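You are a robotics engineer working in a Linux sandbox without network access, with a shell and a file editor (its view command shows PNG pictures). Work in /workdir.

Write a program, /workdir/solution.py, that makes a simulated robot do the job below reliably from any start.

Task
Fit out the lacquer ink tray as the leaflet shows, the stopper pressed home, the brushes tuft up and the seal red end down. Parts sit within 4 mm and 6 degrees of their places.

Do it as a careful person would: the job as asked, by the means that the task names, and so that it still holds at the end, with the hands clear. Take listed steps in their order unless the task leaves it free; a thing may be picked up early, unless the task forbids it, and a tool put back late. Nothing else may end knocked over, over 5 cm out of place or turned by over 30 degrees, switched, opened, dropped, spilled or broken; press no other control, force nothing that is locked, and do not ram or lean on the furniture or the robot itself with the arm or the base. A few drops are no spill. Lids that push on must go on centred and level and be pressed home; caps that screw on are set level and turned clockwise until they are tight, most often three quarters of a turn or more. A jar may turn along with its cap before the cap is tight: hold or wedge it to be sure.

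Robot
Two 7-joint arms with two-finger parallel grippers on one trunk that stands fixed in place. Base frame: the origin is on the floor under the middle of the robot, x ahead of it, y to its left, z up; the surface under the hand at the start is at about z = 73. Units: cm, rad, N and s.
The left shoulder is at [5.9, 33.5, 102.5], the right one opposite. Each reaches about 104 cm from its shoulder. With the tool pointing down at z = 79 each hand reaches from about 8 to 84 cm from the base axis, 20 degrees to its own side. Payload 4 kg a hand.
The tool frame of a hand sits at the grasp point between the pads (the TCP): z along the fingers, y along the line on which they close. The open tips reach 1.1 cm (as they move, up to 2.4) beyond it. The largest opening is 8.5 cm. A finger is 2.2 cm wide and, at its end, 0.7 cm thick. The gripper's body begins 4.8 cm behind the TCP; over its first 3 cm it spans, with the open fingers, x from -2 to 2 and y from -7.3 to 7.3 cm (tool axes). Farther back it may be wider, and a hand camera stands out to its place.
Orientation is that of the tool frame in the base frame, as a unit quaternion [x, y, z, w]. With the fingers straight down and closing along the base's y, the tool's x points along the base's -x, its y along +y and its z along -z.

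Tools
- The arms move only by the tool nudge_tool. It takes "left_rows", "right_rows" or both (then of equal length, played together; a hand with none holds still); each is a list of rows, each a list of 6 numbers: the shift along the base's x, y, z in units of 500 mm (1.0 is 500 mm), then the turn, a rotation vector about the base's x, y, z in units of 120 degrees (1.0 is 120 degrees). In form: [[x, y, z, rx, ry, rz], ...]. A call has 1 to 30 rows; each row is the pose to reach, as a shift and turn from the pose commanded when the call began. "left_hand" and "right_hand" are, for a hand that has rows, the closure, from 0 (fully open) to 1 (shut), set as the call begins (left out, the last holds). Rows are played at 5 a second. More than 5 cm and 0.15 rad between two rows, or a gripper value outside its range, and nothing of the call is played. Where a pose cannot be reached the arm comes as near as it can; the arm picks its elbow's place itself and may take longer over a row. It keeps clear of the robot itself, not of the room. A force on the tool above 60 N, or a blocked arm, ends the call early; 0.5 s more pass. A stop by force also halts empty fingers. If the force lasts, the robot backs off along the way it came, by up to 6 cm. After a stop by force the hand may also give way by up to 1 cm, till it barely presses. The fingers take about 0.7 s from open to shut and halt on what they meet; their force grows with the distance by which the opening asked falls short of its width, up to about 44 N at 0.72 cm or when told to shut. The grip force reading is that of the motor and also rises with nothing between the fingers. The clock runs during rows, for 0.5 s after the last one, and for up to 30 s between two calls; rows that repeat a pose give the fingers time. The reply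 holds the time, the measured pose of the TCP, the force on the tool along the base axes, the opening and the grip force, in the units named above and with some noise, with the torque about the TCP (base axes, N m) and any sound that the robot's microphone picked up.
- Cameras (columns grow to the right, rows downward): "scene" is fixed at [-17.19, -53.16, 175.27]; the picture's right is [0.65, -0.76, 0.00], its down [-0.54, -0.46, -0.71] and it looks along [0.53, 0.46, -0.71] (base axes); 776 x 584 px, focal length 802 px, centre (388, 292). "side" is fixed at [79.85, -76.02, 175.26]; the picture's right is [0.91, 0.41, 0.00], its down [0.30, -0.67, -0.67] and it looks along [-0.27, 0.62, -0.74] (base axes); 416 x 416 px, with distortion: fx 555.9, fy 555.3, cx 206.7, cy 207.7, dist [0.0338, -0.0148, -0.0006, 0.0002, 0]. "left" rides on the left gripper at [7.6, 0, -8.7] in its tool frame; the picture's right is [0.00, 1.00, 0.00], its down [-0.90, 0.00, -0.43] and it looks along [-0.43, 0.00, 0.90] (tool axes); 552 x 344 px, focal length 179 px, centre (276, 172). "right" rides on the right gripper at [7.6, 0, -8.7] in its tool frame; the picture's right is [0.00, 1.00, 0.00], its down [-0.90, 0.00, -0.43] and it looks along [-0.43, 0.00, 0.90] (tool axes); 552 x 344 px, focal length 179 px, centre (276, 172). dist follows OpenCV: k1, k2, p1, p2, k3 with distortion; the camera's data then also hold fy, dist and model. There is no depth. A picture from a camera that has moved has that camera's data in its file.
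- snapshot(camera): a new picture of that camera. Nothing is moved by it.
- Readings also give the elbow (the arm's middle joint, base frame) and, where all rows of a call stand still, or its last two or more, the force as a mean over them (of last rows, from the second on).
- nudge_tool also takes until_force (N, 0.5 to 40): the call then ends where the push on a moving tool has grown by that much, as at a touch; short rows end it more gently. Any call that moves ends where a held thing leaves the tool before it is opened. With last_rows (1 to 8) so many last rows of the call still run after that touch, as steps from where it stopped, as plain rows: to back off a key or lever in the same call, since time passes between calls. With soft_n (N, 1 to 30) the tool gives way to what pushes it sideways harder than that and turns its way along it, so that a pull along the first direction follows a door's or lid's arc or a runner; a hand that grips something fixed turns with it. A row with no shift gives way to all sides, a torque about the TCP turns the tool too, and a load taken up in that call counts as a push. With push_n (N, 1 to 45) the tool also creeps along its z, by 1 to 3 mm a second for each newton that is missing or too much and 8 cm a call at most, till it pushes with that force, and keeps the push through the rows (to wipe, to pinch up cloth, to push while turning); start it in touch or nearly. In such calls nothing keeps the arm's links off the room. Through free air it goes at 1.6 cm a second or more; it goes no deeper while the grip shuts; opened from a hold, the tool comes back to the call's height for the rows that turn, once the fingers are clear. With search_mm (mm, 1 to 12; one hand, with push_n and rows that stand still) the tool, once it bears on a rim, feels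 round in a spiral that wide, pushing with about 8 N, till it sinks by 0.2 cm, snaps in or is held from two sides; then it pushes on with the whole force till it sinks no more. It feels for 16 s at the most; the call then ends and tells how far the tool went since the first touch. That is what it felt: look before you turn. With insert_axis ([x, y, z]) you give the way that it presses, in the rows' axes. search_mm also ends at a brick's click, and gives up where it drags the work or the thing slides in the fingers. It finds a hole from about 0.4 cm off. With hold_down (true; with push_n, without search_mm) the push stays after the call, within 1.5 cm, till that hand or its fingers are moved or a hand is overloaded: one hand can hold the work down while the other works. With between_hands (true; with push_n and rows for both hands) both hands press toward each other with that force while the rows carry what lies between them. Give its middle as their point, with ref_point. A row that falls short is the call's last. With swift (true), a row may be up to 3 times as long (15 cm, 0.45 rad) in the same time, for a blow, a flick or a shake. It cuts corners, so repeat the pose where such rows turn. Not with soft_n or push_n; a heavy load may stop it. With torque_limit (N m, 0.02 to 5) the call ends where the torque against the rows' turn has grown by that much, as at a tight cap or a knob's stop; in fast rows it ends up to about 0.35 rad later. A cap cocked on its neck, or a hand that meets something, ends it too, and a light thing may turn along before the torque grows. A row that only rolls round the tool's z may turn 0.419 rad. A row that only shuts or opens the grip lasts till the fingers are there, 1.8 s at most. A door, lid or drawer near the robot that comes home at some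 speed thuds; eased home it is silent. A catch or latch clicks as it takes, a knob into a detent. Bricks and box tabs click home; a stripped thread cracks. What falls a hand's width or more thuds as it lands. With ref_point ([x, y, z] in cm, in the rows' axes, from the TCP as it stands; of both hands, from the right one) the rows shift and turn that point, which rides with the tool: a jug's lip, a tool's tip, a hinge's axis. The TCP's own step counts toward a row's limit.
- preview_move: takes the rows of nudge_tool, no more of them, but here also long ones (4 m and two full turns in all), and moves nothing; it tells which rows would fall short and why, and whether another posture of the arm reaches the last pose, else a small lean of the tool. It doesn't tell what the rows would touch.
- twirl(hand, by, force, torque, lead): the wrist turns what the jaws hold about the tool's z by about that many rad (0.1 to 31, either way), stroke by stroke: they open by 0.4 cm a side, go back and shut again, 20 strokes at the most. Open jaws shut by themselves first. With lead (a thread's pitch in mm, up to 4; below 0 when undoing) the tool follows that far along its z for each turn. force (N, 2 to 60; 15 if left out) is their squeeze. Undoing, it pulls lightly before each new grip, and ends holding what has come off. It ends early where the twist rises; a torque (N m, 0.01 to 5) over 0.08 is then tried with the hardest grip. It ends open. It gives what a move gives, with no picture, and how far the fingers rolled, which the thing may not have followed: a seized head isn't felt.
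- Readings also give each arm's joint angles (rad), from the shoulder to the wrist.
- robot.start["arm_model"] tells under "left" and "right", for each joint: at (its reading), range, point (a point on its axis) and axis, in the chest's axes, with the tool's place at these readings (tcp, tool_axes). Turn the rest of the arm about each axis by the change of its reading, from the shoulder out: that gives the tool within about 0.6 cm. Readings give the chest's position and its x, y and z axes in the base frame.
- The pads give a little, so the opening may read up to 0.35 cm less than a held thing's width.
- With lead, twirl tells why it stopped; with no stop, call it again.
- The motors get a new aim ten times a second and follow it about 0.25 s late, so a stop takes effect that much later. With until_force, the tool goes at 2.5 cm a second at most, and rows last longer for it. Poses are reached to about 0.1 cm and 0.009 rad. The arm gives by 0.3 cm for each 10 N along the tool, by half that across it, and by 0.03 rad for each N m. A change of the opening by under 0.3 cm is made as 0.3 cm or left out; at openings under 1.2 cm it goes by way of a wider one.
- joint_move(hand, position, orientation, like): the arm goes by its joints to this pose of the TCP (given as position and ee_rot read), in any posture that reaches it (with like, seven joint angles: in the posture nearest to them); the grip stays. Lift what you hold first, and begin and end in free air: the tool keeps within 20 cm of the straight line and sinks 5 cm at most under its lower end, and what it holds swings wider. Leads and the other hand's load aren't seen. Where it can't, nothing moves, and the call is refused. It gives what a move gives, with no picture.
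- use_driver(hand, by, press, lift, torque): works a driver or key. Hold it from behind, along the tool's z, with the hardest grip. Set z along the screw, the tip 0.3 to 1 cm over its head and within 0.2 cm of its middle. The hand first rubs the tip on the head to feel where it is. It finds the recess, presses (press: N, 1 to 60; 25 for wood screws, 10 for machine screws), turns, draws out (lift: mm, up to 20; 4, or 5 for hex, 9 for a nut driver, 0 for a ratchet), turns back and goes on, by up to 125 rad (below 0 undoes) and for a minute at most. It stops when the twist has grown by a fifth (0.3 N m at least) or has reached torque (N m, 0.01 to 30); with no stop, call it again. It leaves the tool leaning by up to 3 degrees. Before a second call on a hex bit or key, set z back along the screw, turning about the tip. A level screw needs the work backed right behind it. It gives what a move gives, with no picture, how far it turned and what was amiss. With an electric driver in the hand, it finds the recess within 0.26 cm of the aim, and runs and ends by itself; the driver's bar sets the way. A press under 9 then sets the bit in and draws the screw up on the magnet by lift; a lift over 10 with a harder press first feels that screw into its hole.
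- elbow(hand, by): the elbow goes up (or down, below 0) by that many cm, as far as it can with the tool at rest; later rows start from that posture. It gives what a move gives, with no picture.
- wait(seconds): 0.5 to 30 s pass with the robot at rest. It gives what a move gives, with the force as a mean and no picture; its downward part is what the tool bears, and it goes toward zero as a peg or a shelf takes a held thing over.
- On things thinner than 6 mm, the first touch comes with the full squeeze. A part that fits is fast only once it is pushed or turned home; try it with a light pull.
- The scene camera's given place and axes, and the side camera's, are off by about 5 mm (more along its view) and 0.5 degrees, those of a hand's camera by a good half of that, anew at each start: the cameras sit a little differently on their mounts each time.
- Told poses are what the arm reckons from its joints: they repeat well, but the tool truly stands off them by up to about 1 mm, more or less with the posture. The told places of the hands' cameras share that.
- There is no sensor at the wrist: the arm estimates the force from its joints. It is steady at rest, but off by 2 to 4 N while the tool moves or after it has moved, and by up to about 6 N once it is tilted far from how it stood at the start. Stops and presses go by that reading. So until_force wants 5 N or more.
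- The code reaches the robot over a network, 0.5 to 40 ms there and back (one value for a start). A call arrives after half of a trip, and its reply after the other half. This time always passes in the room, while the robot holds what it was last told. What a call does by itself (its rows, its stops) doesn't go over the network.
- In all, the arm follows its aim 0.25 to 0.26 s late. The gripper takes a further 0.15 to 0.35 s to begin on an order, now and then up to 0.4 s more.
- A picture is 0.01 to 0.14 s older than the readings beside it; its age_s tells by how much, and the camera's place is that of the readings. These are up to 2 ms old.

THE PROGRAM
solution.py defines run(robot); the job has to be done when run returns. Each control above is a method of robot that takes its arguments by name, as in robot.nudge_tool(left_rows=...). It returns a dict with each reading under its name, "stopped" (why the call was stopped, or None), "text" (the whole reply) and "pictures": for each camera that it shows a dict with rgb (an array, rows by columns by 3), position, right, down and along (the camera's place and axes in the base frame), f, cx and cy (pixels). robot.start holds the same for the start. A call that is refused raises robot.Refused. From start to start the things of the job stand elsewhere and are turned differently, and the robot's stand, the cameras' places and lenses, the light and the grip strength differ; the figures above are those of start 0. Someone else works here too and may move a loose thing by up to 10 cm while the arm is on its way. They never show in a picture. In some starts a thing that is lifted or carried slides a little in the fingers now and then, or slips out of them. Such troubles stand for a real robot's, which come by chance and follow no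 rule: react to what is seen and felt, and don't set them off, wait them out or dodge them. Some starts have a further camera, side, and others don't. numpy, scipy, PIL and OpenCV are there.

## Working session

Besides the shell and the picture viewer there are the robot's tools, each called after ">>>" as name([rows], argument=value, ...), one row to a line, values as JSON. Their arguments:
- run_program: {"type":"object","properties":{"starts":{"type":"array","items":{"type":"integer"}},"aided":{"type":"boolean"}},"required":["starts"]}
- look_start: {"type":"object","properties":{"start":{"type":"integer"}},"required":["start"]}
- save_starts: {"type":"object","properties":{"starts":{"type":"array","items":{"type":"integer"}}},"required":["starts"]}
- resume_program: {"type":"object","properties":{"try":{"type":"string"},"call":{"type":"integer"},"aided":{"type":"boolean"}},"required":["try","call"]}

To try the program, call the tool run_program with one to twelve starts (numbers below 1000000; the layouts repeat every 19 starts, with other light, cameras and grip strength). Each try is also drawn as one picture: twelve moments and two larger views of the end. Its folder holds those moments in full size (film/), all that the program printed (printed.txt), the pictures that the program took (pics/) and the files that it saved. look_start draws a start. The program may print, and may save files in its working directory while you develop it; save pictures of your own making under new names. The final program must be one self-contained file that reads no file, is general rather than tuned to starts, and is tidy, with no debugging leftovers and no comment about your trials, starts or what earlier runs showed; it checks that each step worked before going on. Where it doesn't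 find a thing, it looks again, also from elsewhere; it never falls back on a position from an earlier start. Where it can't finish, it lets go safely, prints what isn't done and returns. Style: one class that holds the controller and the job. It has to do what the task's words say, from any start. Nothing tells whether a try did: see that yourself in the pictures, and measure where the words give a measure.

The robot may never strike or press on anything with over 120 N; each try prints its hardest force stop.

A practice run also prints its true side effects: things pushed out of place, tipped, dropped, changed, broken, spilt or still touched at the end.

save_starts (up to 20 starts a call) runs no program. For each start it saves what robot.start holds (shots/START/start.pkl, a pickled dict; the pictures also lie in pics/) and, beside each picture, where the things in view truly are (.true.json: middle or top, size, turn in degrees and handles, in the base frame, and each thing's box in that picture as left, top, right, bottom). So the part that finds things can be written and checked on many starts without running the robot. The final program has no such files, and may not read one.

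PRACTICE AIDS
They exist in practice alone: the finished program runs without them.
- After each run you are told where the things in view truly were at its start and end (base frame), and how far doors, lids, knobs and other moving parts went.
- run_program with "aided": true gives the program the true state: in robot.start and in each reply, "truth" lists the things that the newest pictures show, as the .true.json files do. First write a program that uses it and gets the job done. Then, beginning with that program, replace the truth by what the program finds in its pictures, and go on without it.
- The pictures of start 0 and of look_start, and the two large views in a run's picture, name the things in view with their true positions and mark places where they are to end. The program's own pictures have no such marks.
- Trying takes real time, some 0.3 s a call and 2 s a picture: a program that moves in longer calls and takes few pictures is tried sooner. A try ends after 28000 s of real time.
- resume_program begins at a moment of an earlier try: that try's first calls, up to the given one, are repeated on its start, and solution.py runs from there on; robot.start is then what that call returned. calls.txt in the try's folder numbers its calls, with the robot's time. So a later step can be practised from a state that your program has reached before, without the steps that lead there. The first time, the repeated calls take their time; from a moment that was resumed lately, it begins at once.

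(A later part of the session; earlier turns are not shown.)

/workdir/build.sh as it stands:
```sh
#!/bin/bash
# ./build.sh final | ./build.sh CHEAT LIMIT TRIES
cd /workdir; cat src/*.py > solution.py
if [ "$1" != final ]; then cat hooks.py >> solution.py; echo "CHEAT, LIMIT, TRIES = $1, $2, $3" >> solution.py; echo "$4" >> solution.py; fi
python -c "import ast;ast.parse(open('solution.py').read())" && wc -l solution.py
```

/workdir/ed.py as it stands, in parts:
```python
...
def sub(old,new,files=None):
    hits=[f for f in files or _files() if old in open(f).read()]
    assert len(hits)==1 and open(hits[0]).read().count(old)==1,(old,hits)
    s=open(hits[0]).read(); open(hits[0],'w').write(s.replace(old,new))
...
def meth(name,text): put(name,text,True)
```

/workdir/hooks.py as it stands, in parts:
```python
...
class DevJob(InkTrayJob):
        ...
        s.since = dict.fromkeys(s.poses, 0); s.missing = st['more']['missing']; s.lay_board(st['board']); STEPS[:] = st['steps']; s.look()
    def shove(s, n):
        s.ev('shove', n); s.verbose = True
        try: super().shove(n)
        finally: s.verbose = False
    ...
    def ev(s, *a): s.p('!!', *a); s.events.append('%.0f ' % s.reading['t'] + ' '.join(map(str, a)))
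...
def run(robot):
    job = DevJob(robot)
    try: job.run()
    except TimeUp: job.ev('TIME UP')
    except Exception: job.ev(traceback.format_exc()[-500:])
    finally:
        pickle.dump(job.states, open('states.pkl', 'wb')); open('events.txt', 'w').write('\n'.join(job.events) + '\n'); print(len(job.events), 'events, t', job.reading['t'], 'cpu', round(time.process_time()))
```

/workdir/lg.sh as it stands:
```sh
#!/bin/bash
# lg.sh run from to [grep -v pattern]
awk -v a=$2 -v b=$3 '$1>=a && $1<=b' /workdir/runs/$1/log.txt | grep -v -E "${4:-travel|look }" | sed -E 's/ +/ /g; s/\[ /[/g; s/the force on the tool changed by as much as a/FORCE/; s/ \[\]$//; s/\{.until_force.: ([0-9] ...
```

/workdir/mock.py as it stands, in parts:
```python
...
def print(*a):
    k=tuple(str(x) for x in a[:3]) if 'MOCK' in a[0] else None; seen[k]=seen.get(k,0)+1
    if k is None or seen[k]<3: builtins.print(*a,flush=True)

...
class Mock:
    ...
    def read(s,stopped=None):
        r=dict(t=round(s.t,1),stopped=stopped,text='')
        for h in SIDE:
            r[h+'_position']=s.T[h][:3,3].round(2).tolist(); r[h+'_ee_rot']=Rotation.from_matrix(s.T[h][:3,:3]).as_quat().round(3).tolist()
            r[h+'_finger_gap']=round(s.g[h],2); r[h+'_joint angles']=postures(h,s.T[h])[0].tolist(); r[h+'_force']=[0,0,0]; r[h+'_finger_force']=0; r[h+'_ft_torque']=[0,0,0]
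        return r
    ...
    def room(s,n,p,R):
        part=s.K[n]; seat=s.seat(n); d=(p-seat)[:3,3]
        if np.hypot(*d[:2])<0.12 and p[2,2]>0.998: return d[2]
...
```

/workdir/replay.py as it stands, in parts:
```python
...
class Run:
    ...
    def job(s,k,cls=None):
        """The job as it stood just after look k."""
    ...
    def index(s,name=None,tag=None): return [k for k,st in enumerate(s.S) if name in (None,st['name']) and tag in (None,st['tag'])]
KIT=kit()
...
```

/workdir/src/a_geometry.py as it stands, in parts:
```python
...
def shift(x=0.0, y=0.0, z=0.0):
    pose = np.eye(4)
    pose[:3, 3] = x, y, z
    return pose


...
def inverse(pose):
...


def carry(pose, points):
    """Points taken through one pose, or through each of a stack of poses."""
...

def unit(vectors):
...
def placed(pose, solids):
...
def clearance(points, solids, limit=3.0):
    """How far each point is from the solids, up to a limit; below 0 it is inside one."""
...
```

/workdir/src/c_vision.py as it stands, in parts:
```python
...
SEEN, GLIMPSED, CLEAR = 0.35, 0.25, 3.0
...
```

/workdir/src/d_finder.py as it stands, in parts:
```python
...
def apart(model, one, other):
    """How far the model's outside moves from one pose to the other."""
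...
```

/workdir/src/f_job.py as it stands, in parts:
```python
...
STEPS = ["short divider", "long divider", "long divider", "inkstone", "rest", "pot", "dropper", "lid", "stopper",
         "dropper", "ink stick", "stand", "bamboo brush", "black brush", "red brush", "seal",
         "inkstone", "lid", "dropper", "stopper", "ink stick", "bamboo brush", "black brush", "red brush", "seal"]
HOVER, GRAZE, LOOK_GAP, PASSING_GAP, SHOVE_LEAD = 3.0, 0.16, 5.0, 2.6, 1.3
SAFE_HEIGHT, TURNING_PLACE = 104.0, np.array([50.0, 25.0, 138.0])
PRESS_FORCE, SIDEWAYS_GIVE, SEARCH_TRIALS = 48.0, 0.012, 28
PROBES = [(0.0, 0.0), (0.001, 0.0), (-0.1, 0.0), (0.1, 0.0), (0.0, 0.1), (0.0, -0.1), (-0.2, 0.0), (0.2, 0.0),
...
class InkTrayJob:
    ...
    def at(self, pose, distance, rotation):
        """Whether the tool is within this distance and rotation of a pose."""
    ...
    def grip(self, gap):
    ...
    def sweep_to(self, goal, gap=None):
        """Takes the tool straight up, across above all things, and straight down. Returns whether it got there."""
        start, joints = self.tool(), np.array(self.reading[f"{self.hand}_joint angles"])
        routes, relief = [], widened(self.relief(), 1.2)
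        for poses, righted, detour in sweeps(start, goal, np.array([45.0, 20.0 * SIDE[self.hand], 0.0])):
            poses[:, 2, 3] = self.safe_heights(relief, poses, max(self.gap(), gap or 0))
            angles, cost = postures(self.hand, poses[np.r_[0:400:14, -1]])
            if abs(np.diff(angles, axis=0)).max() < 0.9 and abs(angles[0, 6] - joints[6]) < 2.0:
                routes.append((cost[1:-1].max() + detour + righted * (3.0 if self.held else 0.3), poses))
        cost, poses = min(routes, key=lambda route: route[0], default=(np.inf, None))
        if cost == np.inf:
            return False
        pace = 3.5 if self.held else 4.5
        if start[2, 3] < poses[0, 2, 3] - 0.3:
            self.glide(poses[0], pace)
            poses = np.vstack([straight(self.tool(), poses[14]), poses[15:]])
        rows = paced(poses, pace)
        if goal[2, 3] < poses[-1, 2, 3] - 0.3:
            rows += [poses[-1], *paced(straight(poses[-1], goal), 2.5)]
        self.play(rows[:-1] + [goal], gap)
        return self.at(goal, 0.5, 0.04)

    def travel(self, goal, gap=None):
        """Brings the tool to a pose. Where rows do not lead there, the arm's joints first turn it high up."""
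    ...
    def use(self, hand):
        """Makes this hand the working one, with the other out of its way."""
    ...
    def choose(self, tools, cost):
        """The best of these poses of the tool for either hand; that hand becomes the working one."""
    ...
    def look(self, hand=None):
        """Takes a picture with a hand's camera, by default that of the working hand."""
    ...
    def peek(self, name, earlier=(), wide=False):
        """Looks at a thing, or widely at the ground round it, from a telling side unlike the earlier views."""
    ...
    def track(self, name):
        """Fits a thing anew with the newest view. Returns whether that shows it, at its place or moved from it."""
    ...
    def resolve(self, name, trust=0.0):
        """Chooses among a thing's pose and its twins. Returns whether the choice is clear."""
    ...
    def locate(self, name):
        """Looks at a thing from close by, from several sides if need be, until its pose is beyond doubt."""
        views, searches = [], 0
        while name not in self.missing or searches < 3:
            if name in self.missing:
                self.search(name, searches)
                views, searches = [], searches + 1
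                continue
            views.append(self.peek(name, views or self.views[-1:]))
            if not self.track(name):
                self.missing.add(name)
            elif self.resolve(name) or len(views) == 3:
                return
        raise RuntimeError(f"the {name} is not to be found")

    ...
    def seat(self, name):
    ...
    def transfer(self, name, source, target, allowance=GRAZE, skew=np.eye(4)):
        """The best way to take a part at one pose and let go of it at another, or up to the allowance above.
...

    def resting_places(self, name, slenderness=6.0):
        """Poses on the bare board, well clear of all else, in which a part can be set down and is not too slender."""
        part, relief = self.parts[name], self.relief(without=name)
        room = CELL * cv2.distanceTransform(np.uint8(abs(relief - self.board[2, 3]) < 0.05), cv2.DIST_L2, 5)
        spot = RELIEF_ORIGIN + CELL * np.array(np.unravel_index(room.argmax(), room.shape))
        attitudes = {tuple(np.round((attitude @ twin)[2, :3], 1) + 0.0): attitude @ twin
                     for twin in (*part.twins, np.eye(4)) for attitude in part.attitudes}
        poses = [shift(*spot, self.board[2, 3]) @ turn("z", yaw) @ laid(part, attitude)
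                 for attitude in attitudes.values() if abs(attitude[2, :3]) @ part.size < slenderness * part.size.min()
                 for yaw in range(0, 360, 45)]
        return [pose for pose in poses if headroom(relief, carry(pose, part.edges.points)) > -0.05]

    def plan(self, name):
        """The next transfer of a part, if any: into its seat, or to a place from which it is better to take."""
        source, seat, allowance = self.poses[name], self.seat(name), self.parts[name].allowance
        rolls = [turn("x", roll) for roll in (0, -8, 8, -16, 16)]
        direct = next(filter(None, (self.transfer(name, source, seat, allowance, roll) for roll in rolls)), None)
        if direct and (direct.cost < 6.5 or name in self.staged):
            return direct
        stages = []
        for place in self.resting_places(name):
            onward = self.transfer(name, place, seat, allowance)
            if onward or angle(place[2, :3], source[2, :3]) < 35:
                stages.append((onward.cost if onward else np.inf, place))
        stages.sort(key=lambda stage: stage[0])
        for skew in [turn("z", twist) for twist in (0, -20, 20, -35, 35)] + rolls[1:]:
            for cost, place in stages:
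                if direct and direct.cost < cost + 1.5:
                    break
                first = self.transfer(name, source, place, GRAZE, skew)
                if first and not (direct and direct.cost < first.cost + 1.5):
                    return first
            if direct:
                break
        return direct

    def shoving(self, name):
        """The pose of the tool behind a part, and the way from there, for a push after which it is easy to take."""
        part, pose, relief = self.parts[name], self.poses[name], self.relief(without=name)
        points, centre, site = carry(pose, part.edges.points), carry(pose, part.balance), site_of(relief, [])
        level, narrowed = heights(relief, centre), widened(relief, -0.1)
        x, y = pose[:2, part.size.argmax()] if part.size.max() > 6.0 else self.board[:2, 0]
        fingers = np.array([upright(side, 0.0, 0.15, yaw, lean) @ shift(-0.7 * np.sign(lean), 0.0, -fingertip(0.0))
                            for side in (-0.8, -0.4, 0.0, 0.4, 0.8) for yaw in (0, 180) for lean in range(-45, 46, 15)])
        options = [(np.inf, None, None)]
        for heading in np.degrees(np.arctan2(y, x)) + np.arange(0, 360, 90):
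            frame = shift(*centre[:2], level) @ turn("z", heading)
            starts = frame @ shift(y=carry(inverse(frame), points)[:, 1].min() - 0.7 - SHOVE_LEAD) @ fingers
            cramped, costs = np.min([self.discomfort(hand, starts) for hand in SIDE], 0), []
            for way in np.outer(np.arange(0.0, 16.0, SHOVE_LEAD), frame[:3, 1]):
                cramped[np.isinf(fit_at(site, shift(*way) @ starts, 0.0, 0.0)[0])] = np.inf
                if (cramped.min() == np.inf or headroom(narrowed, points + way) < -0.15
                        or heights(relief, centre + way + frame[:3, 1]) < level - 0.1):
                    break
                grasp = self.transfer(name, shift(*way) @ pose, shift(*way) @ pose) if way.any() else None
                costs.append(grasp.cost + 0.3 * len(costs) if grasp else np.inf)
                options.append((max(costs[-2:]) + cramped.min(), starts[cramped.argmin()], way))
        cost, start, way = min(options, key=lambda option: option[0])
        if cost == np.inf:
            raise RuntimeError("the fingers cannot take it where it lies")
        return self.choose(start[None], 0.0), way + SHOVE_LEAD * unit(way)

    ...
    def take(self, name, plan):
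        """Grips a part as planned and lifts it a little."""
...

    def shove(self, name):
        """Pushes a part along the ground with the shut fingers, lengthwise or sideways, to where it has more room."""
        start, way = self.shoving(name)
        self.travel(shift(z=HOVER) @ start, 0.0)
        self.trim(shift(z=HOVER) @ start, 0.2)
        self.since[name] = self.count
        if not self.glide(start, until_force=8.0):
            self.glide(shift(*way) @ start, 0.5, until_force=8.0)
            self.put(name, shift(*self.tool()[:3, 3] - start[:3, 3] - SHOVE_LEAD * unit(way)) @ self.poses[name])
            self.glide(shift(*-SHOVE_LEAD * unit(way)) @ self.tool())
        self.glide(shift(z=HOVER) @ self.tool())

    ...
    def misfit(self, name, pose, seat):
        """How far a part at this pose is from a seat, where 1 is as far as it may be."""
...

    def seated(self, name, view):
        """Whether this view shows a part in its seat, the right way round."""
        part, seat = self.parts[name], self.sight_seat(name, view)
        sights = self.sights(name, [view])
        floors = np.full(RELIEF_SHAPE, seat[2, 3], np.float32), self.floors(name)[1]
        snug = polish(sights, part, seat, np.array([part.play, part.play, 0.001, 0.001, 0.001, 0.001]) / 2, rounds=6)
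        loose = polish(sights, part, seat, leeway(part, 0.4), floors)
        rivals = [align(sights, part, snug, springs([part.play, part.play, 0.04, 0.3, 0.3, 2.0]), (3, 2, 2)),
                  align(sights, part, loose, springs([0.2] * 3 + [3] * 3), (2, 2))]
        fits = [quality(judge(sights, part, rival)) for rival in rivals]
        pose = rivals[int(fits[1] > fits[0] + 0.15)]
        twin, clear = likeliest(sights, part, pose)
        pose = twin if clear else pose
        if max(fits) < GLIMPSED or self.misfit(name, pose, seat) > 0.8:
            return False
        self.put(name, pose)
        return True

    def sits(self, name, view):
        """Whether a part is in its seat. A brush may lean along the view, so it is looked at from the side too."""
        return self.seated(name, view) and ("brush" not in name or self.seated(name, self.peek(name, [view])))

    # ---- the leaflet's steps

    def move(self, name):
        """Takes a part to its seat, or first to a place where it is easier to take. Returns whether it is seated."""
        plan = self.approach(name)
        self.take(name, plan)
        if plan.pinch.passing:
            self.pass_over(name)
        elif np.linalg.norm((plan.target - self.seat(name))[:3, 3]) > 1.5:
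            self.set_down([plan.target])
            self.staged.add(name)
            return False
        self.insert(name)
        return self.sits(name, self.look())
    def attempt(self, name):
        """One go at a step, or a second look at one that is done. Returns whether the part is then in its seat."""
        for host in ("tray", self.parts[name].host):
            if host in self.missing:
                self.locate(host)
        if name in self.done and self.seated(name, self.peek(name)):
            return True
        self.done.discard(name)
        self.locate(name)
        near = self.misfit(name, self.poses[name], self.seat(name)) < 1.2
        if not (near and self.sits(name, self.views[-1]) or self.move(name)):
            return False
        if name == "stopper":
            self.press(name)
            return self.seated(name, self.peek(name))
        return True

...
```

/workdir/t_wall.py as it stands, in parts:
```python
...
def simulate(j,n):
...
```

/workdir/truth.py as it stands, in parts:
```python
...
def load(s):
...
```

```bash
cd /workdir && W=170 ./lg.sh 025_start122 915 1012 "travel|trim|nudge" | head -50; grep -h "seated dropper" runs/02[1-5]*/log.txt | sed -E 's/ +/ /g' | cut -c1-130 | awk '{print}' | head -70
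```

```text
 915 sunk to [0.02 0.07 -0.03]
 918 look 120 move r
 918 seat [0.85 0.85] [0.02 0.01 0.02] [-0.02 0. 0.23] err [0.04 0.04 0.04] yaw 0.2 tilt 0.0/0
 918 seated seal True [0.84 0.83] misfit 0.16 err [0.04 0.08 0.05] yaw 0.2 tilt 0.1/0
 918 === attempt inkstone
 924 look 121 peek r
 924 seat [0.59 0.59] [-0. -0.03 -0.01] [-0.03 0.01 0.02] err [-0.02 0. -0.03] yaw 0.1 tilt 0.0/0
 924 seated inkstone True [0.86 0.86] misfit 0.32 err [-0.05 0.01 -0. ] yaw 0.2 tilt 0.1/0
 924 === attempt lid
 928 look 122 peek r
 928 seat [0.32 0.49 0.41 0.53] [-0.05 0.05 -0. ] [-0. -0.01 0.08] err [0.09 0.16 0.08] yaw 0.0 tilt 0.0/0
 928 seated lid True [0.88 0.84] misfit 0.36 err [0.01 -0.05 0.12] yaw 0.0 tilt 0.2/0
 928 === attempt dropper
 933 look 123 peek r
 933 seat [0.6 0.58] [0.02 0.02 -0.01] [-0.01 0. -0.19] err [-0. 0.05 -0.03] yaw -0.1 tilt 0.0/0
 933 seated dropper False [0.83 0.83] misfit 0.59 err [0.07 0.05 0.08] yaw 1.1 tilt 0.1/0
 933 !! unseated dropper
 935 look 124 peek r
 935 track dropper True [0.88 0.88 0.88 0.88 0.88] err [0.08 -0.03 0.07] yaw 0.3 tilt 0.0/0
 935 resolve dropper False err [0.08 -0.03 0.07] yaw 0.3 tilt 0.0/0
 940 look 125 peek r
 940 track dropper True [0.8 0.85 0.84 0.85 0.85] err [0.08 -0.02 0.07] yaw -0.5 tilt 0.0/0
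 940 resolve dropper False err [-0.01 0.08 0.07] yaw -104.5 tilt 0.0/0
 940 !! twin wrong dropper False 104
 950 look 126 peek r
 950 track dropper True [0.75 0.75 0.75 0.75 0.75] err [-0.02 0.08 0.08] yaw -104.3 tilt 0.0/0
 950 resolve dropper False err [0.1 0.14 0.08] yaw 145.7 tilt 0.0/0
 950 !! twin wrong dropper False 146
 950 !! no sweep dropper 
 950 from [66.25 -6.6 92.13] [-0.09 0.33 -0.94] [-0.007, 1.072, -0.859, 0.791, 0.391, 1.401, -1.829] to [67.05 -8.53 82.81] [-0.04 -0.26 -0.97]
 966 joint r {} [48.67 -32.91 108.06] F [-2.4, -0.5, 1.7] gap 4.97 0.0
 966 !! no sweep dropper 
 966 from [48.67 -32.91 108.06] [-0.04 -0.26 -0.97] [-0.279, 0.412, -0.709, 1.363, 0.485, 1.607, 0.974] to [67.05 -8.53 82.81] [-0.04 -0.26 -0.97]
 966 !! FAIL dropper the arm does not get there
 967 === attempt dropper
 979 look 127 peek l
 979 track dropper True [0.77 0.79 0.8 0.79 0.79] err [0.11 0.09 0.06] yaw 146.3 tilt 0.0/0
 979 resolve dropper False err [-0.02 0.04 0.06] yaw -107.7 tilt 0.0/0
 979 !! twin wrong dropper False 108
 983 look 128 peek l
 983 track dropper True [0.78 0.77 0.78 0.77 0.77] err [-0.02 0.06 0.08] yaw -108.6 tilt 0.0/0
 983 resolve dropper False err [-0.02 0.06 0.08] yaw -108.6 tilt 0.0/0
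 983 !! twin wrong dropper False 108
 997 look 129 peek r
 997 track dropper True [0.71 0.73 0.74 0.73 0.73] err [-0.09 0.05 0.09] yaw -108.6 tilt 0.0/0
 997 resolve dropper False err [0.06 0.07 0.09] yaw 119.4 tilt 0.0/0
 997 !! twin wrong dropper False 120
 1008 look 130 approach r
 1008 track dropper True [0.76 0.72 0.74 0.72 0.72] err [0.08 0.07 0.08] yaw 119.4 tilt 0.0/0
 1008 resolve dropper False err [0.07 0.07 0.08] yaw 121.4 tilt 0.0/0
 278 seated dropper True [0.78 0.78] misfit 0.19 
 459 seated dropper False [0.74 0.75] misfit 1.87 
 459 !! unseated dropper
 486 seated dropper True [0.85 0.85] misfit 0.37 
 793 seated dropper True [0.83 0.81] misfit 0.32 
 311 seated dropper True [0.78 0.78] misfit 0.13 
 439 seated dropper True [0.72 0.72] misfit 0.34 
 712 seated dropper True [0.88 0.87] misfit 0.28 
 289 seated dropper True [0.78 0.78] misfit 0.09 
 407 seated dropper True [0.88 0.88] misfit 0.48 
 1327 seated dropper True [0.88 0.85] misfit 0.77 
 291 seated dropper True [0.78 0.77] misfit 0.18 
 438 seated dropper True [0.8 0.81] misfit 0.48 
 746 seated dropper True [0.84 0.82] misfit 0.41 
 331 seated dropper True [0.74 0.75] misfit 0.18 
 419 seated dropper True [0.85 0.85] misfit 0.45 
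 734 seated dropper True [0.86 0.85] misfit 0.45 
 288 seated dropper True [0.76 0.78] misfit 0.18 
 397 seated dropper True [0.74 0.74] misfit 0.37 
 657 seated dropper True [0.77 0.77] misfit 0.41 
 438 seated dropper True [0.76 0.77] misfit 0.26 err [ 0.01 -0.09 0.07] yaw -0.6 tilt 0.2/0
 608 seated dropper True [0.73 0.74] misfit 0.25 err [-0.01 0.05 0.08] yaw 0.3 tilt 0.2/0
 1092 seated dropper True [0.85 0.82] misfit 0.21 err [-0.04 0.07 0.08] yaw 1.1 tilt 0.1/0
 638 seated dropper True [0.75 0.75] misfit 0.44 err [-0.06 0.03 0.09] yaw 0.6 tilt 0.3/0
 853 seated dropper True [0.83 0.83] misfit 0.65 err [-0.06 0.03 0.04] yaw 0.9 tilt 0.0/0
 2527 seated dropper True [0.81 0.81] misfit 0.65 err [-0.09 0.09 0.06] yaw 0.8 tilt 0.1/0
 505 seated dropper True [0.78 0.79] misfit 0.24 err [-0.01 0.01 -0.01] yaw -0.1 tilt 0.0/0
 717 seated dropper True [0.8 0.8] misfit 0.36 err [-0.04 0.08 0.04] yaw 1.0 tilt 0.1/0
 1226 seated dropper True [0.88 0.87] misfit 0.17 err [ 0.08 -0.07 0.07] yaw 1.1 tilt 0.0/0
 373 seated dropper True [0.77 0.78] misfit 0.07 err [-0.08 0.02 0.04] yaw 0.5 tilt 0.0/0
 1139 seated dropper True [0.8 0.8] misfit 0.17 err [-0.01 0.02 0.05] yaw 0.7 tilt 0.2/0
 1637 seated dropper True [0.82 0.82] misfit 0.11 err [ 0.05 -0.03 0.07] yaw 0.1 tilt 0.1/0
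 466 seated dropper True [0.77 0.77] misfit 0.35 err [0.06 0.06 0.01] yaw -0.9 tilt 0.0/0
 675 seated dropper True [0.76 0.76] misfit 0.70 err [0.02 0.08 0.06] yaw 1.3 tilt 0.0/0
 1342 seated dropper True [0.81 0.81] misfit 0.71 err [ 0.02 -0. 0.03] yaw -0.7 tilt 0.1/0
 465 seated dropper True [0.6 0.64] misfit 0.50 err [0.03 0.04 0.06] yaw -1.5 tilt 0.4/0
 678 seated dropper True [0.73 0.78] misfit 0.63 err [-0.03 0.02 0.07] yaw 0.6 tilt 0.2/0
 1172 seated dropper True [0.82 0.82] misfit 0.31 err [-0.03 -0. 0.05] yaw -2.6 tilt 0.1/0
 453 seated dropper True [0.75 0.76] misfit 0.34 err [0.04 0.03 0.01] yaw -0.6 tilt 0.1/0
 582 seated dropper True [0.79 0.79] misfit 0.28 err [-0. 0.05 0.05] yaw 0.3 tilt 0.1/0
 1355 seated dropper True [0.85 0.84] misfit 0.46 err [-0.01 -0.02 0.06] yaw 0.1 tilt 0.1/0
 472 seated dropper True [0.75 0.75] misfit 0.11 err [-0.06 0.03 0.06] yaw -0.2 tilt 0.1/0
 661 seated dropper True [0.88 0.89] misfit 0.09 err [-0.02 0.04 0.05] yaw 0.3 tilt 0.1/0
 1523 seated dropper True [0.84 0.83] misfit 0.15 err [0.02 0.05 0.08] yaw -0.5 tilt 0.1/0
 410 seated dropper True [0.78 0.78] misfit 0.08 err [-0.04 0.08 0.07] yaw -0.4 tilt 0.1/0
 635 seated dropper True [0.86 0.87] misfit 0.45 err [0.02 0.01 0.07] yaw 0.1 tilt 0.1/0
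 1309 seated dropper True [0.86 0.86] misfit 0.45 err [0. 0.03 0.06] yaw 0.0 tilt 0.1/0
 389 seated dropper True [0.78 0.78] misfit 0.09 err [-0.14 -0.14 0.05] yaw -1.4 tilt 0.1/0
 567 seated dropper True [0.76 0.76] misfit 0.54 err [-0.01 -0.05 0.1 ] yaw 0.1 tilt 0.3/0
 1302 seated dropper True [0.84 0.81] misfit 0.52 err [-0.09 -0.23 0.09] yaw -2.5 tilt 0.0/0
 278 seated dropper True [0.77 0.77] misfit 0.13 err [-0.04 -0.04 0.02] yaw -0.7 tilt 0.1/0
 446 seated dropper True [0.87 0.88] misfit 0.37 err [0.05 0.08 0.02] yaw -0.1 tilt 0.2/0
 696 seated dropper True [0.88 0.87] misfit 0.33 err [0.04 0.01 0.06] yaw -0.7 tilt 0.0/0
 358 seated dropper True [0.78 0.77] misfit 0.21 err [0.01 0.04 0.04] yaw -1.4 tilt 0.1/0
 498 seated dropper True [0.8 0.78] misfit 0.20 err [-0.01 0.04 0.09] yaw 0.4 tilt 0.0/0
 770 seated dropper True [0.78 0.79] misfit 0.50 err [-0.1 -0.05 0.05] yaw -1.2 tilt 0.1/0
 278 seated dropper True [0.78 0.79] misfit 0.15 err [-0.01 0.03 0. ] yaw -1.0 tilt 0.1/0
 439 seated dropper True [0.78 0.78] misfit 0.63 err [-0.02 0. 0.07] yaw 0.3 tilt 0.3/0
 723 seated dropper True [0.83 0.82] misfit 0.53 err [-0.01 -0.05 0.09] yaw -2.9 tilt 0.1/0
 275 seated dropper True [0.75 0.75] misfit 0.16 err [-0.02 -0.05 0.04] yaw -0.7 tilt 0.1/0
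 584 seated dropper True [0.78 0.78] misfit 0.26 err [-0.05 -0.08 0.03] yaw 0.7 tilt 0.1/0
 1128 seated dropper True [0.82 0.82] misfit 0.16 err [-0.01 -0.07 0.02] yaw 1.0 tilt 0.1/0
 261 seated dropper True [0.77 0.77] misfit 0.30 err [-0.01 -0.03 0.02] yaw -0.8 tilt 0.1/0
 401 seated dropper True [0.77 0.78] misfit 0.30 err [-0.05 0.03 0.05] yaw 0.8 tilt 0.1/0
 711 seated dropper True [0.81 0.77] misfit 0.24 err [-0.02 0.09 0.06] yaw -0.9 tilt 0.1/0
 391 seated dropper True [0.75 0.75] misfit 0.42 err [-0.02 0.01 -0.02] yaw -0.5 tilt 0.1/0
 376 seated dropper True [0.8 0.8] misfit 0.17 err [-0.11 -0.08 0. ] yaw -1.8 tilt 0.1/0
 644 seated dropper True [0.73 0.76] misfit 0.59 err [0.03 0. 0.08] yaw 1.4 tilt 0.1/0
 933 seated dropper False [0.83 0.83] misfit 0.59 err [0.07 0.05 0.08] yaw 1.1 tilt 0.1/0
 933 !! unseated dropper
```

```bash
cd /workdir && grep -H -E "seated (bamboo|black|red) brush" runs/02[45]*/log.txt | sed -E 's/ +/ /g; s/runs.0//; s/_start/_/; s/.log.txt//; s/ brush//' | awk '$0 !~ /\/0$/' | cut -c1-140 | head -60
```

```text
24_110: 802 seated bamboo True [0.52 0.56] misfit 0.29 err [ 0.05 0.16 -0.05] yaw 0.0 tilt 0.3/1
24_110: 815 seated bamboo True [0.63 0.66] misfit 0.24 err [-0.03 0.06 -0.04] yaw 0.0 tilt 0.3/1
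24_111: 1028 seated red False [0.53 0.58] misfit 0.99 err [0.02 0.1 0.11] yaw 0.0 tilt 1.6/2
24_111: 1028 !! unseated red
24_111: 1071 seated red True [0.72 0.69] misfit 0.17 err [ 0.14 -0.19 -0.13] yaw 0.0 tilt 0.2/2
24_111: 1082 seated red True [0.41 0.6 ] misfit 0.76 err [-0. 0.02 -0. ] yaw 0.0 tilt 2.0/2
24_112: 825 seated black True [0.57 0.6 ] misfit 0.46 err [ 0.01 -0.04 0.05] yaw 0.0 tilt 0.3/1
24_112: 834 seated black True [0.55 0.56] misfit 0.13 err [ 0.02 0.04 -0. ] yaw 0.0 tilt 0.2/1
24_113: 979 seated black False [-0.21 -0.04] misfit 0.15 err [ 8.85 -6.14 6.38] yaw 0.0 tilt 0.1/97
24_113: 979 !! unseated black
24_115: 823 !! unseated bamboo
24_115: 927 !! unseated bamboo
25_117: 682 seated red True [0.7 0.72] misfit 0.39 err [ 0.11 -0.08 -0.09] yaw 0.0 tilt 0.7/3
25_117: 693 seated red False [-0.02 0.61] misfit 0.49 err [ 0.11 -0.08 -0.09] yaw 0.0 tilt 0.7/3
25_117: 693 !! unseated red
25_117: 702 seated red True [0.63 0.69] misfit 0.63 err [0.3 0.08 0.03] yaw 0.0 tilt 0.9/3
25_117: 714 seated red True [0.47 0.48] misfit 0.76 err [ 0.09 -0.05 0.05] yaw 0.0 tilt 0.9/3
25_117: 796 seated red False [0.09 0.6 ] misfit 0.76 err [-0.13 0.05 0.05] yaw 0.0 tilt 0.9/3
25_117: 796 !! unseated red
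25_117: 804 seated red True [0.65 0.73] misfit 0.66 err [0.24 0.08 0.03] yaw 0.0 tilt 0.8/3
25_117: 813 seated red False [0.35 0.62] misfit 0.46 err [0.24 0.08 0.03] yaw 0.0 tilt 0.8/3
25_117: 813 !! unseated red
25_122: 877 seated red True [0.61 0.59] misfit 0.80 err [ 0.04 0.02 -0.06] yaw 0.0 tilt 0.1/2
25_122: 887 seated red True [0.64 0.7 ] misfit 0.82 err [0.08 0.15 0. ] yaw 0.0 tilt 0.3/2
25_124: 637 seated black True [0.46 0.47] misfit 0.05 err [0.12 0.06 0. ] yaw 0.0 tilt 0.2/1
25_124: 643 seated black True [0.6 0.62] misfit 0.27 err [0.05 0.01 0.04] yaw 0.0 tilt 0.2/1
25_124: 691 seated red True [0.73 0.71] misfit 0.66 err [-0.11 0.16 -0.06] yaw 0.0 tilt 0.2/1
25_124: 702 seated red True [0.66 0.65] misfit 0.37 err [-0.02 -0.01 0.02] yaw 0.0 tilt 0.3/1
25_125: 578 seated black False [0.28 0.52] misfit 0.32 err [0.24 0.2 0.04] yaw 0.0 tilt 0.2/3
25_125: 578 !! unseated black
```

```bash
cd /workdir && cat > t_end.py <<'E'
from replay import *
import sys
EXP={'short divider':('tray',2.5,2.4),'long divider':('tray',0,2.4),'inkstone':('tray',-3.25,-.8),'rest':('tray',-3.25,5.6),'ink stick':('tray',-3.25,5.6),'pot':('tray',5.75,5.6),'lid':('tray',5.75,5.6),'dropper':('tray',5.75,-.8),'stopper':('tray',5.75,-.8),'stand':('tray',0,-6.5),'bamboo brush':('tray',6.3,-6.5),'black brush':('tray',2.1,-6.5),'red brush':('tray',-2.1,-6.5),'seal':('tray',-6.3,-6.5)}
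for d in sorted(glob.glob('/workdir/runs/'+sys.argv[1]+'/states.pkl')):
    S=pickle.load(open(d,'rb')); T=S[-1]['truth']
    if not T: continue
    t=T['tray']; a=np.radians(t['yaw']+90); R=np.array([[np.cos(a),-np.sin(a)],[np.sin(a),np.cos(a)]])
    out=[]
    for n,(h,x,y) in EXP.items():
        o=R.T@(np.array(T[n]['centre'][:2])-t['centre'][:2])-(x,y)
        if np.hypot(*o)>0.2 or T[n]['tilt']>1: out.append('%s %.2f,%.2f t%d'%(n.split()[0],*o,T[n]['tilt']))
    print(d.split('/')[-2],' | '.join(out))
E
./py t_end.py '02[2-5]*'
```

```text
022_start106 dropper -0.05,-0.20 t0
022_start107 short 7.80,-27.10 t90 | ink 0.25,-0.20 t0 | bamboo 4.80,60.90 t92 | black 15.20,-24.30 t90 | red -27.80,-4.10 t90
022_start108 inkstone 0.05,0.20 t0 | rest 0.25,0.10 t0 | ink 0.25,0.10 t0 | stopper -0.05,0.20 t0
022_start109 stopper 16.75,45.10 t94
023_start107 long 18.00,-2.40 t0 | inkstone -7.15,20.70 t0 | rest -1.75,25.20 t0 | ink 9.75,12.30 t0 | pot -13.25,-32.50 t0 | lid -4.75,-37.70 t0 | dropper -6.15,15.00 t0 | stopper 5.95,15.80 t94 | stand -2.90,-7.50 t0 | bamboo 7.70,-10.50 t0 | black 11.90,-16.50 t0 | red 16.10,-22.50 t0 | seal 24.70,-5.50 t0
024_start110 dropper 0.05,0.20 t0 | stopper -2.25,-2.20 t179 | black 19.50,-8.40 t90 | red 2.00,-14.70 t90
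024_start111 lid -0.05,-0.20 t0 | red 0.20,0.00 t0
024_start112 dropper -0.05,-0.20 t0 | red -20.40,-28.20 t90
024_start113 inkstone 0.05,-0.20 t0 | dropper 0.05,-0.20 t0 | black -8.80,6.20 t96 | seal 4.40,-17.30 t90
024_start114 black -37.60,-27.90 t90
024_start115 stopper 0.05,0.20 t0 | red -16.30,-34.00 t90
025_start116 stand -0.20,-0.10 t0 | bamboo -0.20,-0.10 t0 | black -0.20,-0.20 t0 | red -0.20,-0.10 t0 | seal -0.20,-0.10 t0
025_start117 dropper 0.05,-0.20 t0 | seal 0.20,-0.10 t0
025_start118 dropper -0.15,-0.30 t0 | stopper -0.15,-0.20 t0
025_start119 stopper 1.15,-9.20 t180
025_start120 dropper 0.05,-0.20 t0 | black -0.20,0.10 t0 | red -0.20,0.10 t0 | seal -0.20,0.10 t0
025_start122 stand -0.20,0.10 t0 | bamboo -0.20,0.20 t0 | black -0.20,0.10 t0 | seal -0.20,0.10 t0
025_start124 
025_start125 
```

```bash
cd /workdir && cat > t_tmp.py <<'E'
from replay import *
for name in ['025_start117','025_start125','025_start122','024_start111','024_start110']:
    S=pickle.load(open('/workdir/runs/'+name+'/states.pkl','rb'))
    last=None
    for s in S:
        T=s['truth']
        if not T or s['held']: continue
        for n,x in (('bamboo brush',6.3),('black brush',2.1),('red brush',-2.1)):
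            if n in T and 1<=T[n]['tilt']<8:
                o=np.array(T[n]['centre'])-T['stand']['centre']-(x,0,0); o2=np.array(T[n]['centre'])-T['tray']['centre']-(x,-6.5,0)
                line='%s %s stand %s tray %s t%d'%(name,n,o[:2],o2[:2],T[n]['tilt'])
                if line!=last: print('%.0f'%s['t'],line); last=line
E
./py t_tmp.py | head -40
```

```text
682 025_start117 red brush stand [-0.3  0.1] tray [-0.3  0.2] t3
747 025_start117 red brush stand [-0.2  0.1] tray [-0.2  0.2] t3
578 025_start125 black brush stand [-0.2 -0.3] tray [-0.2 -0.3] t3
877 025_start122 red brush stand [0.1 0.2] tray [-0.1  0.3] t2
1076 025_start122 red brush stand [0.1 0.1] tray [-0.1  0.2] t1
1012 024_start111 red brush stand [0.1 0.3] tray [0.1 0.2] t2
1071 024_start111 red brush stand [-0.2  0.2] tray [-0.1  0.2] t2
802 024_start110 bamboo brush stand [-0.1  0. ] tray [-0.  0.] t1
842 024_start110 black brush stand [ 12.1 -16.2] tray [ 12.2 -16.2] t3
```

```bash
cd /workdir && rm -rf src_bak_026 && cp -r src src_bak_026 && cat > e1.py <<'E'
from ed import *
sub('''        if name in self.done and self.seated(name, self.peek(name)):
            return True
''','''        if name in self.done and self.stays(name):
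            return True
''')
sub('''    # ---- the leaflet's steps

    def move(self, name):
        """Takes a part to its seat, or first to a place where it is easier to take. Returns whether it is seated."""
        plan = self.approach(name)
''','''    def stays(self, name):
        """Whether a part that was seated still is. A look that says no is checked from another side."""
        view = self.peek(name)
        return self.seated(name, view) or self.seated(name, self.peek(name, [view]))

    # ---- the leaflet's steps

    def move(self, name, aside=False):
        """Takes a part to its seat, or to the bare board, aside or for a new grip. Returns whether it is seated."""
        plan = self.approach(name, aside)
''')
sub('''            elif self.resolve(name) or len(views) == 3:
''','''            elif self.resolve(name, CLEAR * self.placed(name)) or len(views) == 3:
''')
sub('''        near = self.misfit(name, self.poses[name], self.seat(name)) < 1.2
        if not (near and self.sits(name, self.views[-1]) or self.move(name)):
''','''        if not (self.placed(name) and self.sits(name, self.views[-1]) or self.move(name)):
''')
sub('''    def seated(self, name, view):''','''    def near_seat(self, name):
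        return name != "tray" and self.misfit(name, self.poses[name], self.seat(name)) < 1.2

    def seated(self, name, view):''')
for _ in range(2):
    import re
    s=open('src/f_job.py').read().replace('self.placed(name)','self.near_seat(name)'); open('src/f_job.py','w').write(s)
sub('''    def plan(self, name):
        """The next transfer of a part, if any: into its seat, or to a place from which it is better to take."""
''','''    def plan(self, name, aside=False):
        """The next transfer of a part, if any: into its seat, or aside, to a place from which it is better to take."""
''')
sub('''        direct = next(filter(None, (self.transfer(name, source, seat, allowance, roll) for roll in rolls)), None)
''','''        directs = (self.transfer(name, source, seat, allowance, roll) for roll in rolls if not aside)
        direct = next(filter(None, directs), None)
''')
sub('''        """The pose of the tool behind a part, and the way from there, for a push after which it is easy to take."""
''','''        """The pose of the tool behind a part, and the way from there, for a push that makes it easy to take, if any."""
''')
sub('''        if cost == np.inf:
            raise RuntimeError("the fingers cannot take it where it lies")
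        return self.choose(start[None], 0.0), way + SHOVE_LEAD * unit(way)
''','''        return (self.choose(start[None], 0.0), way + SHOVE_LEAD * unit(way)) if cost < np.inf else None

    def hindrance(self, name):
        """The nearest loose part beside this one that is stout enough to be set aside."""
        points = carry(self.poses[name], self.parts[name].edges.points)
        gaps = {other: clearance(points, placed(self.poses[other], self.parts[other].solids)).min()
                for other in set(STEPS) - self.done - self.missing - {name}}
        for other in sorted(gaps, key=gaps.get):
            size = self.parts[other].size
            if gaps[other] < 4.0 and size.max() < STOUT * size.min() and self.plan(other, aside=True):
                return other
        raise RuntimeError("the fingers cannot take it where it lies")
''')
sub("def resting_places(self, name, slenderness=6.0):","def resting_places(self, name, slenderness=STOUT):")
sub("PRESS_FORCE, SIDEWAYS_GIVE, SEARCH_TRIALS = 48.0, 0.012, 28","PRESS_FORCE, SIDEWAYS_GIVE, SEARCH_TRIALS, STOUT = 48.0, 0.012, 28, 6.0")
meth('approach','''
    def approach(self, name, aside):
        """Brings the open hand over a part, and plans anew until a look from there bears the plan out."""
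        plan = self.plan(name, aside)
        for count in range(6):
            before = self.poses[name]
            if plan:
                self.use(plan.hand)
                self.travel(shift(z=HOVER) @ plan.tool, plan.gap)
                self.look()
                if not self.track(name):
                    self.missing.add(name)
            else:
                self.make_room(name)
            if not plan or name in self.missing or apart(self.parts[name], before, self.poses[name]) > 0.8:
                self.locate(name)
                plan = self.plan(name, aside)
                continue
            self.resolve(name, CLEAR)
            plan = self.transfer(name, self.poses[name], plan.target, plan.allowance, plan.skew)
            plan = plan or self.plan(name, aside)
            if plan and plan.hand == self.hand and (count or self.at(shift(z=HOVER) @ plan.tool, 0.7, 0.1)):
                return plan
        raise RuntimeError("it does not stay in its place")
''')
sub('''    def shove(self, name):
        """Pushes a part along the ground with the shut fingers, lengthwise or sideways, to where it has more room."""
        start, way = self.shoving(name)
''','''    def make_room(self, name):
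        """Frees a part that the fingers cannot take: by a push, or else by setting aside what hems it in."""
        push = self.shoving(name)
        if push:
            self.shove(name, *push)
        else:
            other = self.hindrance(name)
            self.locate(other)
            self.move(other, aside=True)

    def shove(self, name, start, way):
        """Pushes a part along the ground with the shut fingers, lengthwise or sideways, to where it has more room."""
''')
sub('''    def shove(s, n):
        s.ev('shove', n); s.verbose = True
        try: super().shove(n)''','''    def hindrance(s, n):
        r = super().hindrance(n); s.ev('aside', r); return r
    def shove(s, n, *a):
        s.ev('shove', n); s.verbose = True
        try: super().shove(n, *a)''',['/workdir/hooks.py'])
sub("'cpu', round(time.process_time()))","'cpu', round(time.process_time()), 'MB', __import__('resource').getrusage(0).ru_maxrss // 1024)",['/workdir/hooks.py'])
E
./py e1.py && awk 'length>120' src/*.py; ./build.sh final; cat dev.py t_wall.py resume.py; cat src/e_planner.py | head -60
```

```text
2073 solution.py
import pickle,time,sys,glob,os
os.environ.setdefault('OMP_NUM_THREADS','1'); os.environ.setdefault('OPENBLAS_NUM_THREADS','1')
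from truth import SHORT,load as load_truth
from mont import mont
for f in sorted(glob.glob('/workdir/src/*.py')): exec(compile(open(f).read(),f,'exec'))
cv2.setNumThreads(1)
np.set_printoptions(precision=2,suppress=True,linewidth=200)
NAME={'short':'short divider','long':'long divider','stone':'inkstone','stick':'ink stick','bamboo':'bamboo brush','black':'black brush','red':'red brush','ink tray':'tray'}
def nm(n): n=SHORT.get(n,n); return NAME.get(n,n)
def toolpose(r,h):
    T=shift(*r[h+'_position']); T[:3,:3]=Rotation.from_quat(r[h+'_ee_rot']).as_matrix(); return T
def mkview(v,k=0):
    w=view_of(v['pic']); w.rgb=v['pic']['rgb']; w.hand=v['cam']; w.tag=v['tag']; w.number=k
    w.tool=toolpose(v['read'],w.hand); w.gap=v['read'][w.hand+'_finger_gap']; w.truth={nm(t['name']):t for t in v['truth'] or []}; w.read=v['read']
    return w
def load_raw(run): return pickle.load(open(f'/workdir/runs/{run}/views.pkl','rb'))
def load_views(run): return [mkview(v,k) for k,v in enumerate(load_raw(run)['views'])]
def tpose(t): return shift(t['centre'][0],t['centre'][1],t['foot_top_z'][0])@turn('z',t['yaw'])
def overlay(w,items,box=None,s=4,gain=0.7,pad=12):
    P=[]
    for model,pose in items:
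        sh=outline(model,pose,w.pose[:3,3]); P.append(project(w,carry(pose,model.edges.points[sh]))[0])
    P=np.vstack(P)
    if box is None:
        lo=np.clip(P.min(0)-pad,0,[540,330]).astype(int); hi=np.clip(P.max(0)+pad,lo+8,[552,344]).astype(int); box=(*lo,*hi)
    im=w.rgb[box[1]:box[3],box[0]:box[2],::-1]
    if s>20: s=s/max(im.shape[:2])
    im=cv2.resize((255*(im/255.)**gain).astype(np.uint8),None,fx=s,fy=s,interpolation=cv2.INTER_CUBIC)
    for p in (P-box[:2]+0.5)*s-0.5:
        if abs(p).max()<5000: cv2.circle(im,(int(round(p[0])),int(round(p[1]))),1,(0,255,0),-1)
    return im
from replay import *
rs=runs('025_start11[68]')+runs('025_start120')
def simulate(j,n):
    out=''
    for step in range(6):
        plan=j.plan(n)
        if not plan:
            j.use=lambda h:None
            try: start,way=j.shoving(n)
            except RuntimeError: return out+'X'
            out+='h'; j.poses[n]=shift(*way-SHOVE_LEAD*unit(way))@j.poses[n]; continue
        if plan.pinch.passing: return out+'P'
        if np.linalg.norm((plan.target-j.seat(n))[:3,3])<1.5: return out+'d'
        out+='s'; j.poses[n]=plan.target; j.staged.add(n)
    return out+'L'
def dropped(j,n,rng,inside):
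    part=KIT[n]; rel=j.relief(without=n); pts=np.vstack([part.edges.points,part.faces.points])
    atts=[a@t for a in part.attitudes for t in (np.eye(4),*(part.twins if len(part.twins)<5 else []))]
    atts=[a for a in atts if abs(a[2,:3])@part.size<6*part.size.min()]
    if "divider" in n: atts=[a for a in atts if abs(a[2,2])<.5]
    if n=='stopper': atts=atts[:1]*4+atts[2:]
    while True:
        ia=rng.integers(len(atts)); xy=rng.uniform(-9,9,2) if inside else np.array([rng.uniform(-26,26),rng.uniform(-10,18)])
        if not inside and abs(xy).max()<9.5: continue
        c=carry(j.board,np.r_[xy,0]); z=heights(rel,c)
        p=shift(*c[:2],z)@turn('z',rng.uniform(0,360))@laid(part,atts[ia])
        if headroom(rel,carry(p,pts))<-0.03 or headroom(widened(rel,-.3),carry(p,pts))>.05 and not inside or z>j.board[2,3]+3.05 or not inside and z>j.board[2,3]+.05: continue
        if rng.random()<.75:
            d=carry(turn('z',rng.uniform(0,360)),np.array([.05,0,0]))
            for _ in range(200):
                q=shift(*d)@p
                if headroom(rel,carry(q,pts))<-0.03 or heights(rel,carry(q,part.middle)+20*d)<z-.15: break
                p=q
            else: continue
            if headroom(rel,carry(q,pts))>=-0.03: continue
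        if heights(widened(rel,-.3),carry(p,part.middle))<z-.15: continue
        return shift(*rng.normal(0,.04,2),rng.normal(0,.02))@p,ia
if __name__=='__main__':
  rng=np.random.default_rng(int(sys.argv[4]) if len(sys.argv)>4 else 0); inside=int(sys.argv[3])
  for n in [n for n in dict.fromkeys(STEPS) if any(a in n for a in sys.argv[1].split(','))]:
    res=[]; t0=time.time()
    for trial in range(int(sys.argv[2])):
        r=rs[trial%len(rs)]; j=r.job(r.index(n,'peek')[0]); p,ia=dropped(j,n,rng,inside); j.poses[n]=p
        out=simulate(j,n); res.append(out)
        if out[-1] in 'XL': q=inverse(j.board)@p; print('  ',trial,out,carry(q,KIT[n].middle).round(1),q[:3,2].round(1),flush=True)
    print(n,inside,' '.join(res),'%.0fs'%(time.time()-t0),flush=True)
# resume.py RUN TIME "step,step" [extra python]: builds a dev solution that goes on from the last empty-handed look before TIME
import pickle,sys,base64,subprocess,re
run,t,steps=sys.argv[1],float(sys.argv[2]),sys.argv[3].split(',')
S=pickle.load(open(f'/workdir/runs/{run}/states.pkl','rb'))
st=dict([x for x in S if x['t']<=t and not x['held']][-1]); st['steps']=steps; st.pop('truth')
subprocess.run(['./build.sh','False',str(st['t']+1500),'6','RESUME = %r\n%s'%(base64.b64encode(pickle.dumps(st)).decode(),' '.join(sys.argv[4:]))])
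L=open(f'/workdir/runs/{run}/calls.txt').read().split('\n')
print(st['t'],st['tag'],st['name'],st['more'])
for l in L:
    m=re.search(r'(\d+\.\d+)',l)
    if m and abs(float(m.group(1))-st['t'])<0.6: print(l[:110])


# ----------------------------------------------------------------------------------- planning

MAX_LEAN, FULL_GAP = 65.0, 8.52
CAMERA_PLACE = np.array([7.6, 0.0, -10.0])
ROW_UNITS = np.repeat([50.0, np.radians(120)], 3)


@functools.lru_cache(maxsize=None)
def gripper_points(gap):
    """Points on the pads' ends, on the whole fingers, and on the body of the gripper."""
    solids = gripper_solids(gap)
    pads = np.vstack([solid.corners for solid in solids[:2]])
    fingers = [solid.corners for solid in solids[:8]] + [edge_points([solid], 0.5).points for solid in solids[:6]]
    fingers += [edge_points([solid], 0.9).points for solid in solids[6:8]]
    body = [solid.corners for solid in solids[8:]] + [face_points(solids[6:], 1.3).points]
    body = np.vstack(body)
    return np.float32(pads[pads[:, 2] > 0]), np.float32(np.vstack(fingers)), np.float32(body[body[:, 2] < -4.7])


def grasps_of(part, pinch):
    """Poses of the tool in the part's frame, by direction and by place, and how insecure each hold is."""
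    low, high = np.array([(pinch.xs[k], 0.0, pinch.zs[k]) for k in (0, 1)])
    xs, zs = (np.linspace(a - 1.05, b + 1.05, 2 * round((b - a + 2.1) / 0.3) + 1) if b - a < 4
              else np.linspace(a, b, 17) for a, b in (pinch.xs, pinch.zs))
    places = np.array([(x, 0.0, z) for x in xs for z in zs])
    flips = (0, 180) if len(part.symmetries) % 2 else (0,)
    turns = np.array([turn("y", pitch) @ turn("z", flip) for pitch in range(0, 360, 15) for flip in flips])
    tools = rigid(np.c_[places, 0 * places]) @ turns[:, None] @ shift(z=1.1 - fingertip(pinch.width))
    contacts = np.clip(places, low, high)
    x, _, z = np.moveaxis((contacts - places) @ turns[:, :3, :3], -1, 0)
    bite = np.min([1.1 - abs(x), 1.1 - z, (1.8 - abs(x) - z) / np.sqrt(2)], 0)
    lever = np.linalg.norm(carry(pinch.frame, contacts) - part.balance, axis=1)
    cost = 0.6 / np.maximum(bite, 0.1) ** 2 + part.heft * lever
    pad = tools[..., 2, :] @ np.c_[gripper_solids(pinch.width)[0].corners, np.ones(12)].T
    cost[(bite < 0.3) | (pad.min(-1) < pinch.span[0]) | (pad.max(-1) > pinch.span[1])] = np.inf
    clarity = (unit(carry(pinch.frame @ turns, CAMERA_PLACE)) @ part.aspects.T).max(1)
    cost += 2.0 * (clarity.max() - clarity)[:, None]
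    return pinch.frame @ tools, cost


def site_of(relief, solids):
    """The reliefs, with their margins, that the gripper must clear where these solids lie."""
    whole = relief_of(solids, relief)
    return SimpleNamespace(shut=widened(relief, 0.1), open=widened(whole, 0.1), body=widened(whole, 0.7),
                           near=widened(relief, 0.5), far=widened(relief, 1.5))


def fit_at(site, tools, width, allowance):
    """For each pose of the tool at a site: how cramped it is, the best opening, and how far it must stay up."""
    tools, options = np.float32(tools), []
    shut = carry(tools, gripper_points(width)[1])
    for slack, cost in ((1.6, 0.0), (0.7, 0.6)):
        gap = float(np.clip(width + slack, 1.4, FULL_GAP))
        fingers, body = (carry(tools, points) for points in gripper_points(gap)[1:])
        drop = np.max([0.12 - headroom(site.shut, shut), 0.12 - headroom(site.open, fingers),
                       0.6 - headroom(site.body, body), np.zeros(len(tools))], 0)
        cost += (0.8 * (headroom(site.near, fingers) + drop < 0) + 0.8 * (headroom(site.far, body) + drop < 1.2)
                 + 0.5 * (drop > 0) + 2.5 * drop)
```

```bash
cd /workdir && python - <<'E'
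s=open('t_wall.py').read()
s=s.replace('''            try: start,way=j.shoving(n)
            except RuntimeError: return out+'X'
''','''            push=j.shoving(n)
            if not push:
                try: o=j.hindrance(n)
                except RuntimeError: return out+'X'
                out+='a'; j.poses[o]=j.plan(o,True).target; continue
            start,way=push
''')
open('t_wall.py','w').write(s)
E
cat > t_tmp.py <<'E'
from t_wall import *
r=Run('025_start119'); k=[k for k in r.index('stopper') if r.S[k]['t']<423][-1]; j=r.job(k); t=time.time()
print(carry(inverse(j.board)@j.poses['stopper'],KIT['stopper'].middle), j.poses['stopper'][:3,2], (inverse(j.board)@j.poses['stand'])[:3,3])
print(simulate(j,'stopper'), time.time()-t, (inverse(j.board)@j.poses['stand'])[:3,3])
E
./py t_tmp.py; python resume.py 025_start119 423 "stopper,dropper,ink stick,stand"
```

```text
[14.14  3.87  5.69] [-0.18 -0.98 -0.07] [12.71  0.55  0.04]
d 0.13606500625610352 [12.71  0.55  0.04]
2234 solution.py
413.3 overlook stopper {'missing': {'stopper'}, 'staged': set()}
212 413.3 s nudge_tool
213 413.4 s snapshot
```

```bash
cd /workdir && W=150 ./lg.sh 025_start119 336 470 "travel|trim|look" | head -50
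```

```text
 336 held 1.49 43.7 [-0.5, -0.2, 0.0]
 336 !! set down stopper
 339 nudge r {} [59.96 -11.52 81.59] F [-1.3, 1.2, 0.7] gap 0.0 31.7 the held thing left the tool; the commanded p
 339 !! FAIL stopper it slipped from the fingers
 340 === attempt stopper
 340 !! search stopper 0
 344 find stopper 2 q 0.00 m 0 err [-15.49 -3.17 -0.01] yaw 0.0 tilt 180.0/177
 413 find stopper 10 q 0.56 m 13 err [-0.07 -0.04 -0.01] yaw 0.0 tilt 180.0/177
 423 track stopper True [0.32 0.37 0.34 0.37 0.37] err [-0.06 -0.05 -0.02] yaw 0.0 tilt 180.0/177
 423 resolve stopper True err [-0.06 -0.05 -0.02] yaw 0.0 tilt 180.0/177
 423 !! shove stopper
 423 !! FAIL stopper the fingers cannot take it where it lies
 443 === attempt stopper
 447 track stopper True [0.55 0.58 0.56 0.58 0.58] err [-0.05 -0.11 -0.01] yaw 0.0 tilt 180.0/177
 447 resolve stopper True err [-0.05 -0.11 -0.01] yaw 0.0 tilt 180.0/177
 447 !! shove stopper
 447 !! FAIL stopper the fingers cannot take it where it lies
 466 === attempt stopper
 470 track stopper True [0.21 0.33 0.33 0.42 0.42 0.33 0.33 0.33] err [-0.02 -0.11 -0.02] yaw 0.0 tilt 180.0/177
 470 resolve stopper True err [-0.02 -0.11 -0.02] yaw 0.0 tilt 180.0/177
 470 !! shove stopper
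 470 !! FAIL stopper the fingers cannot take it where it lies
```

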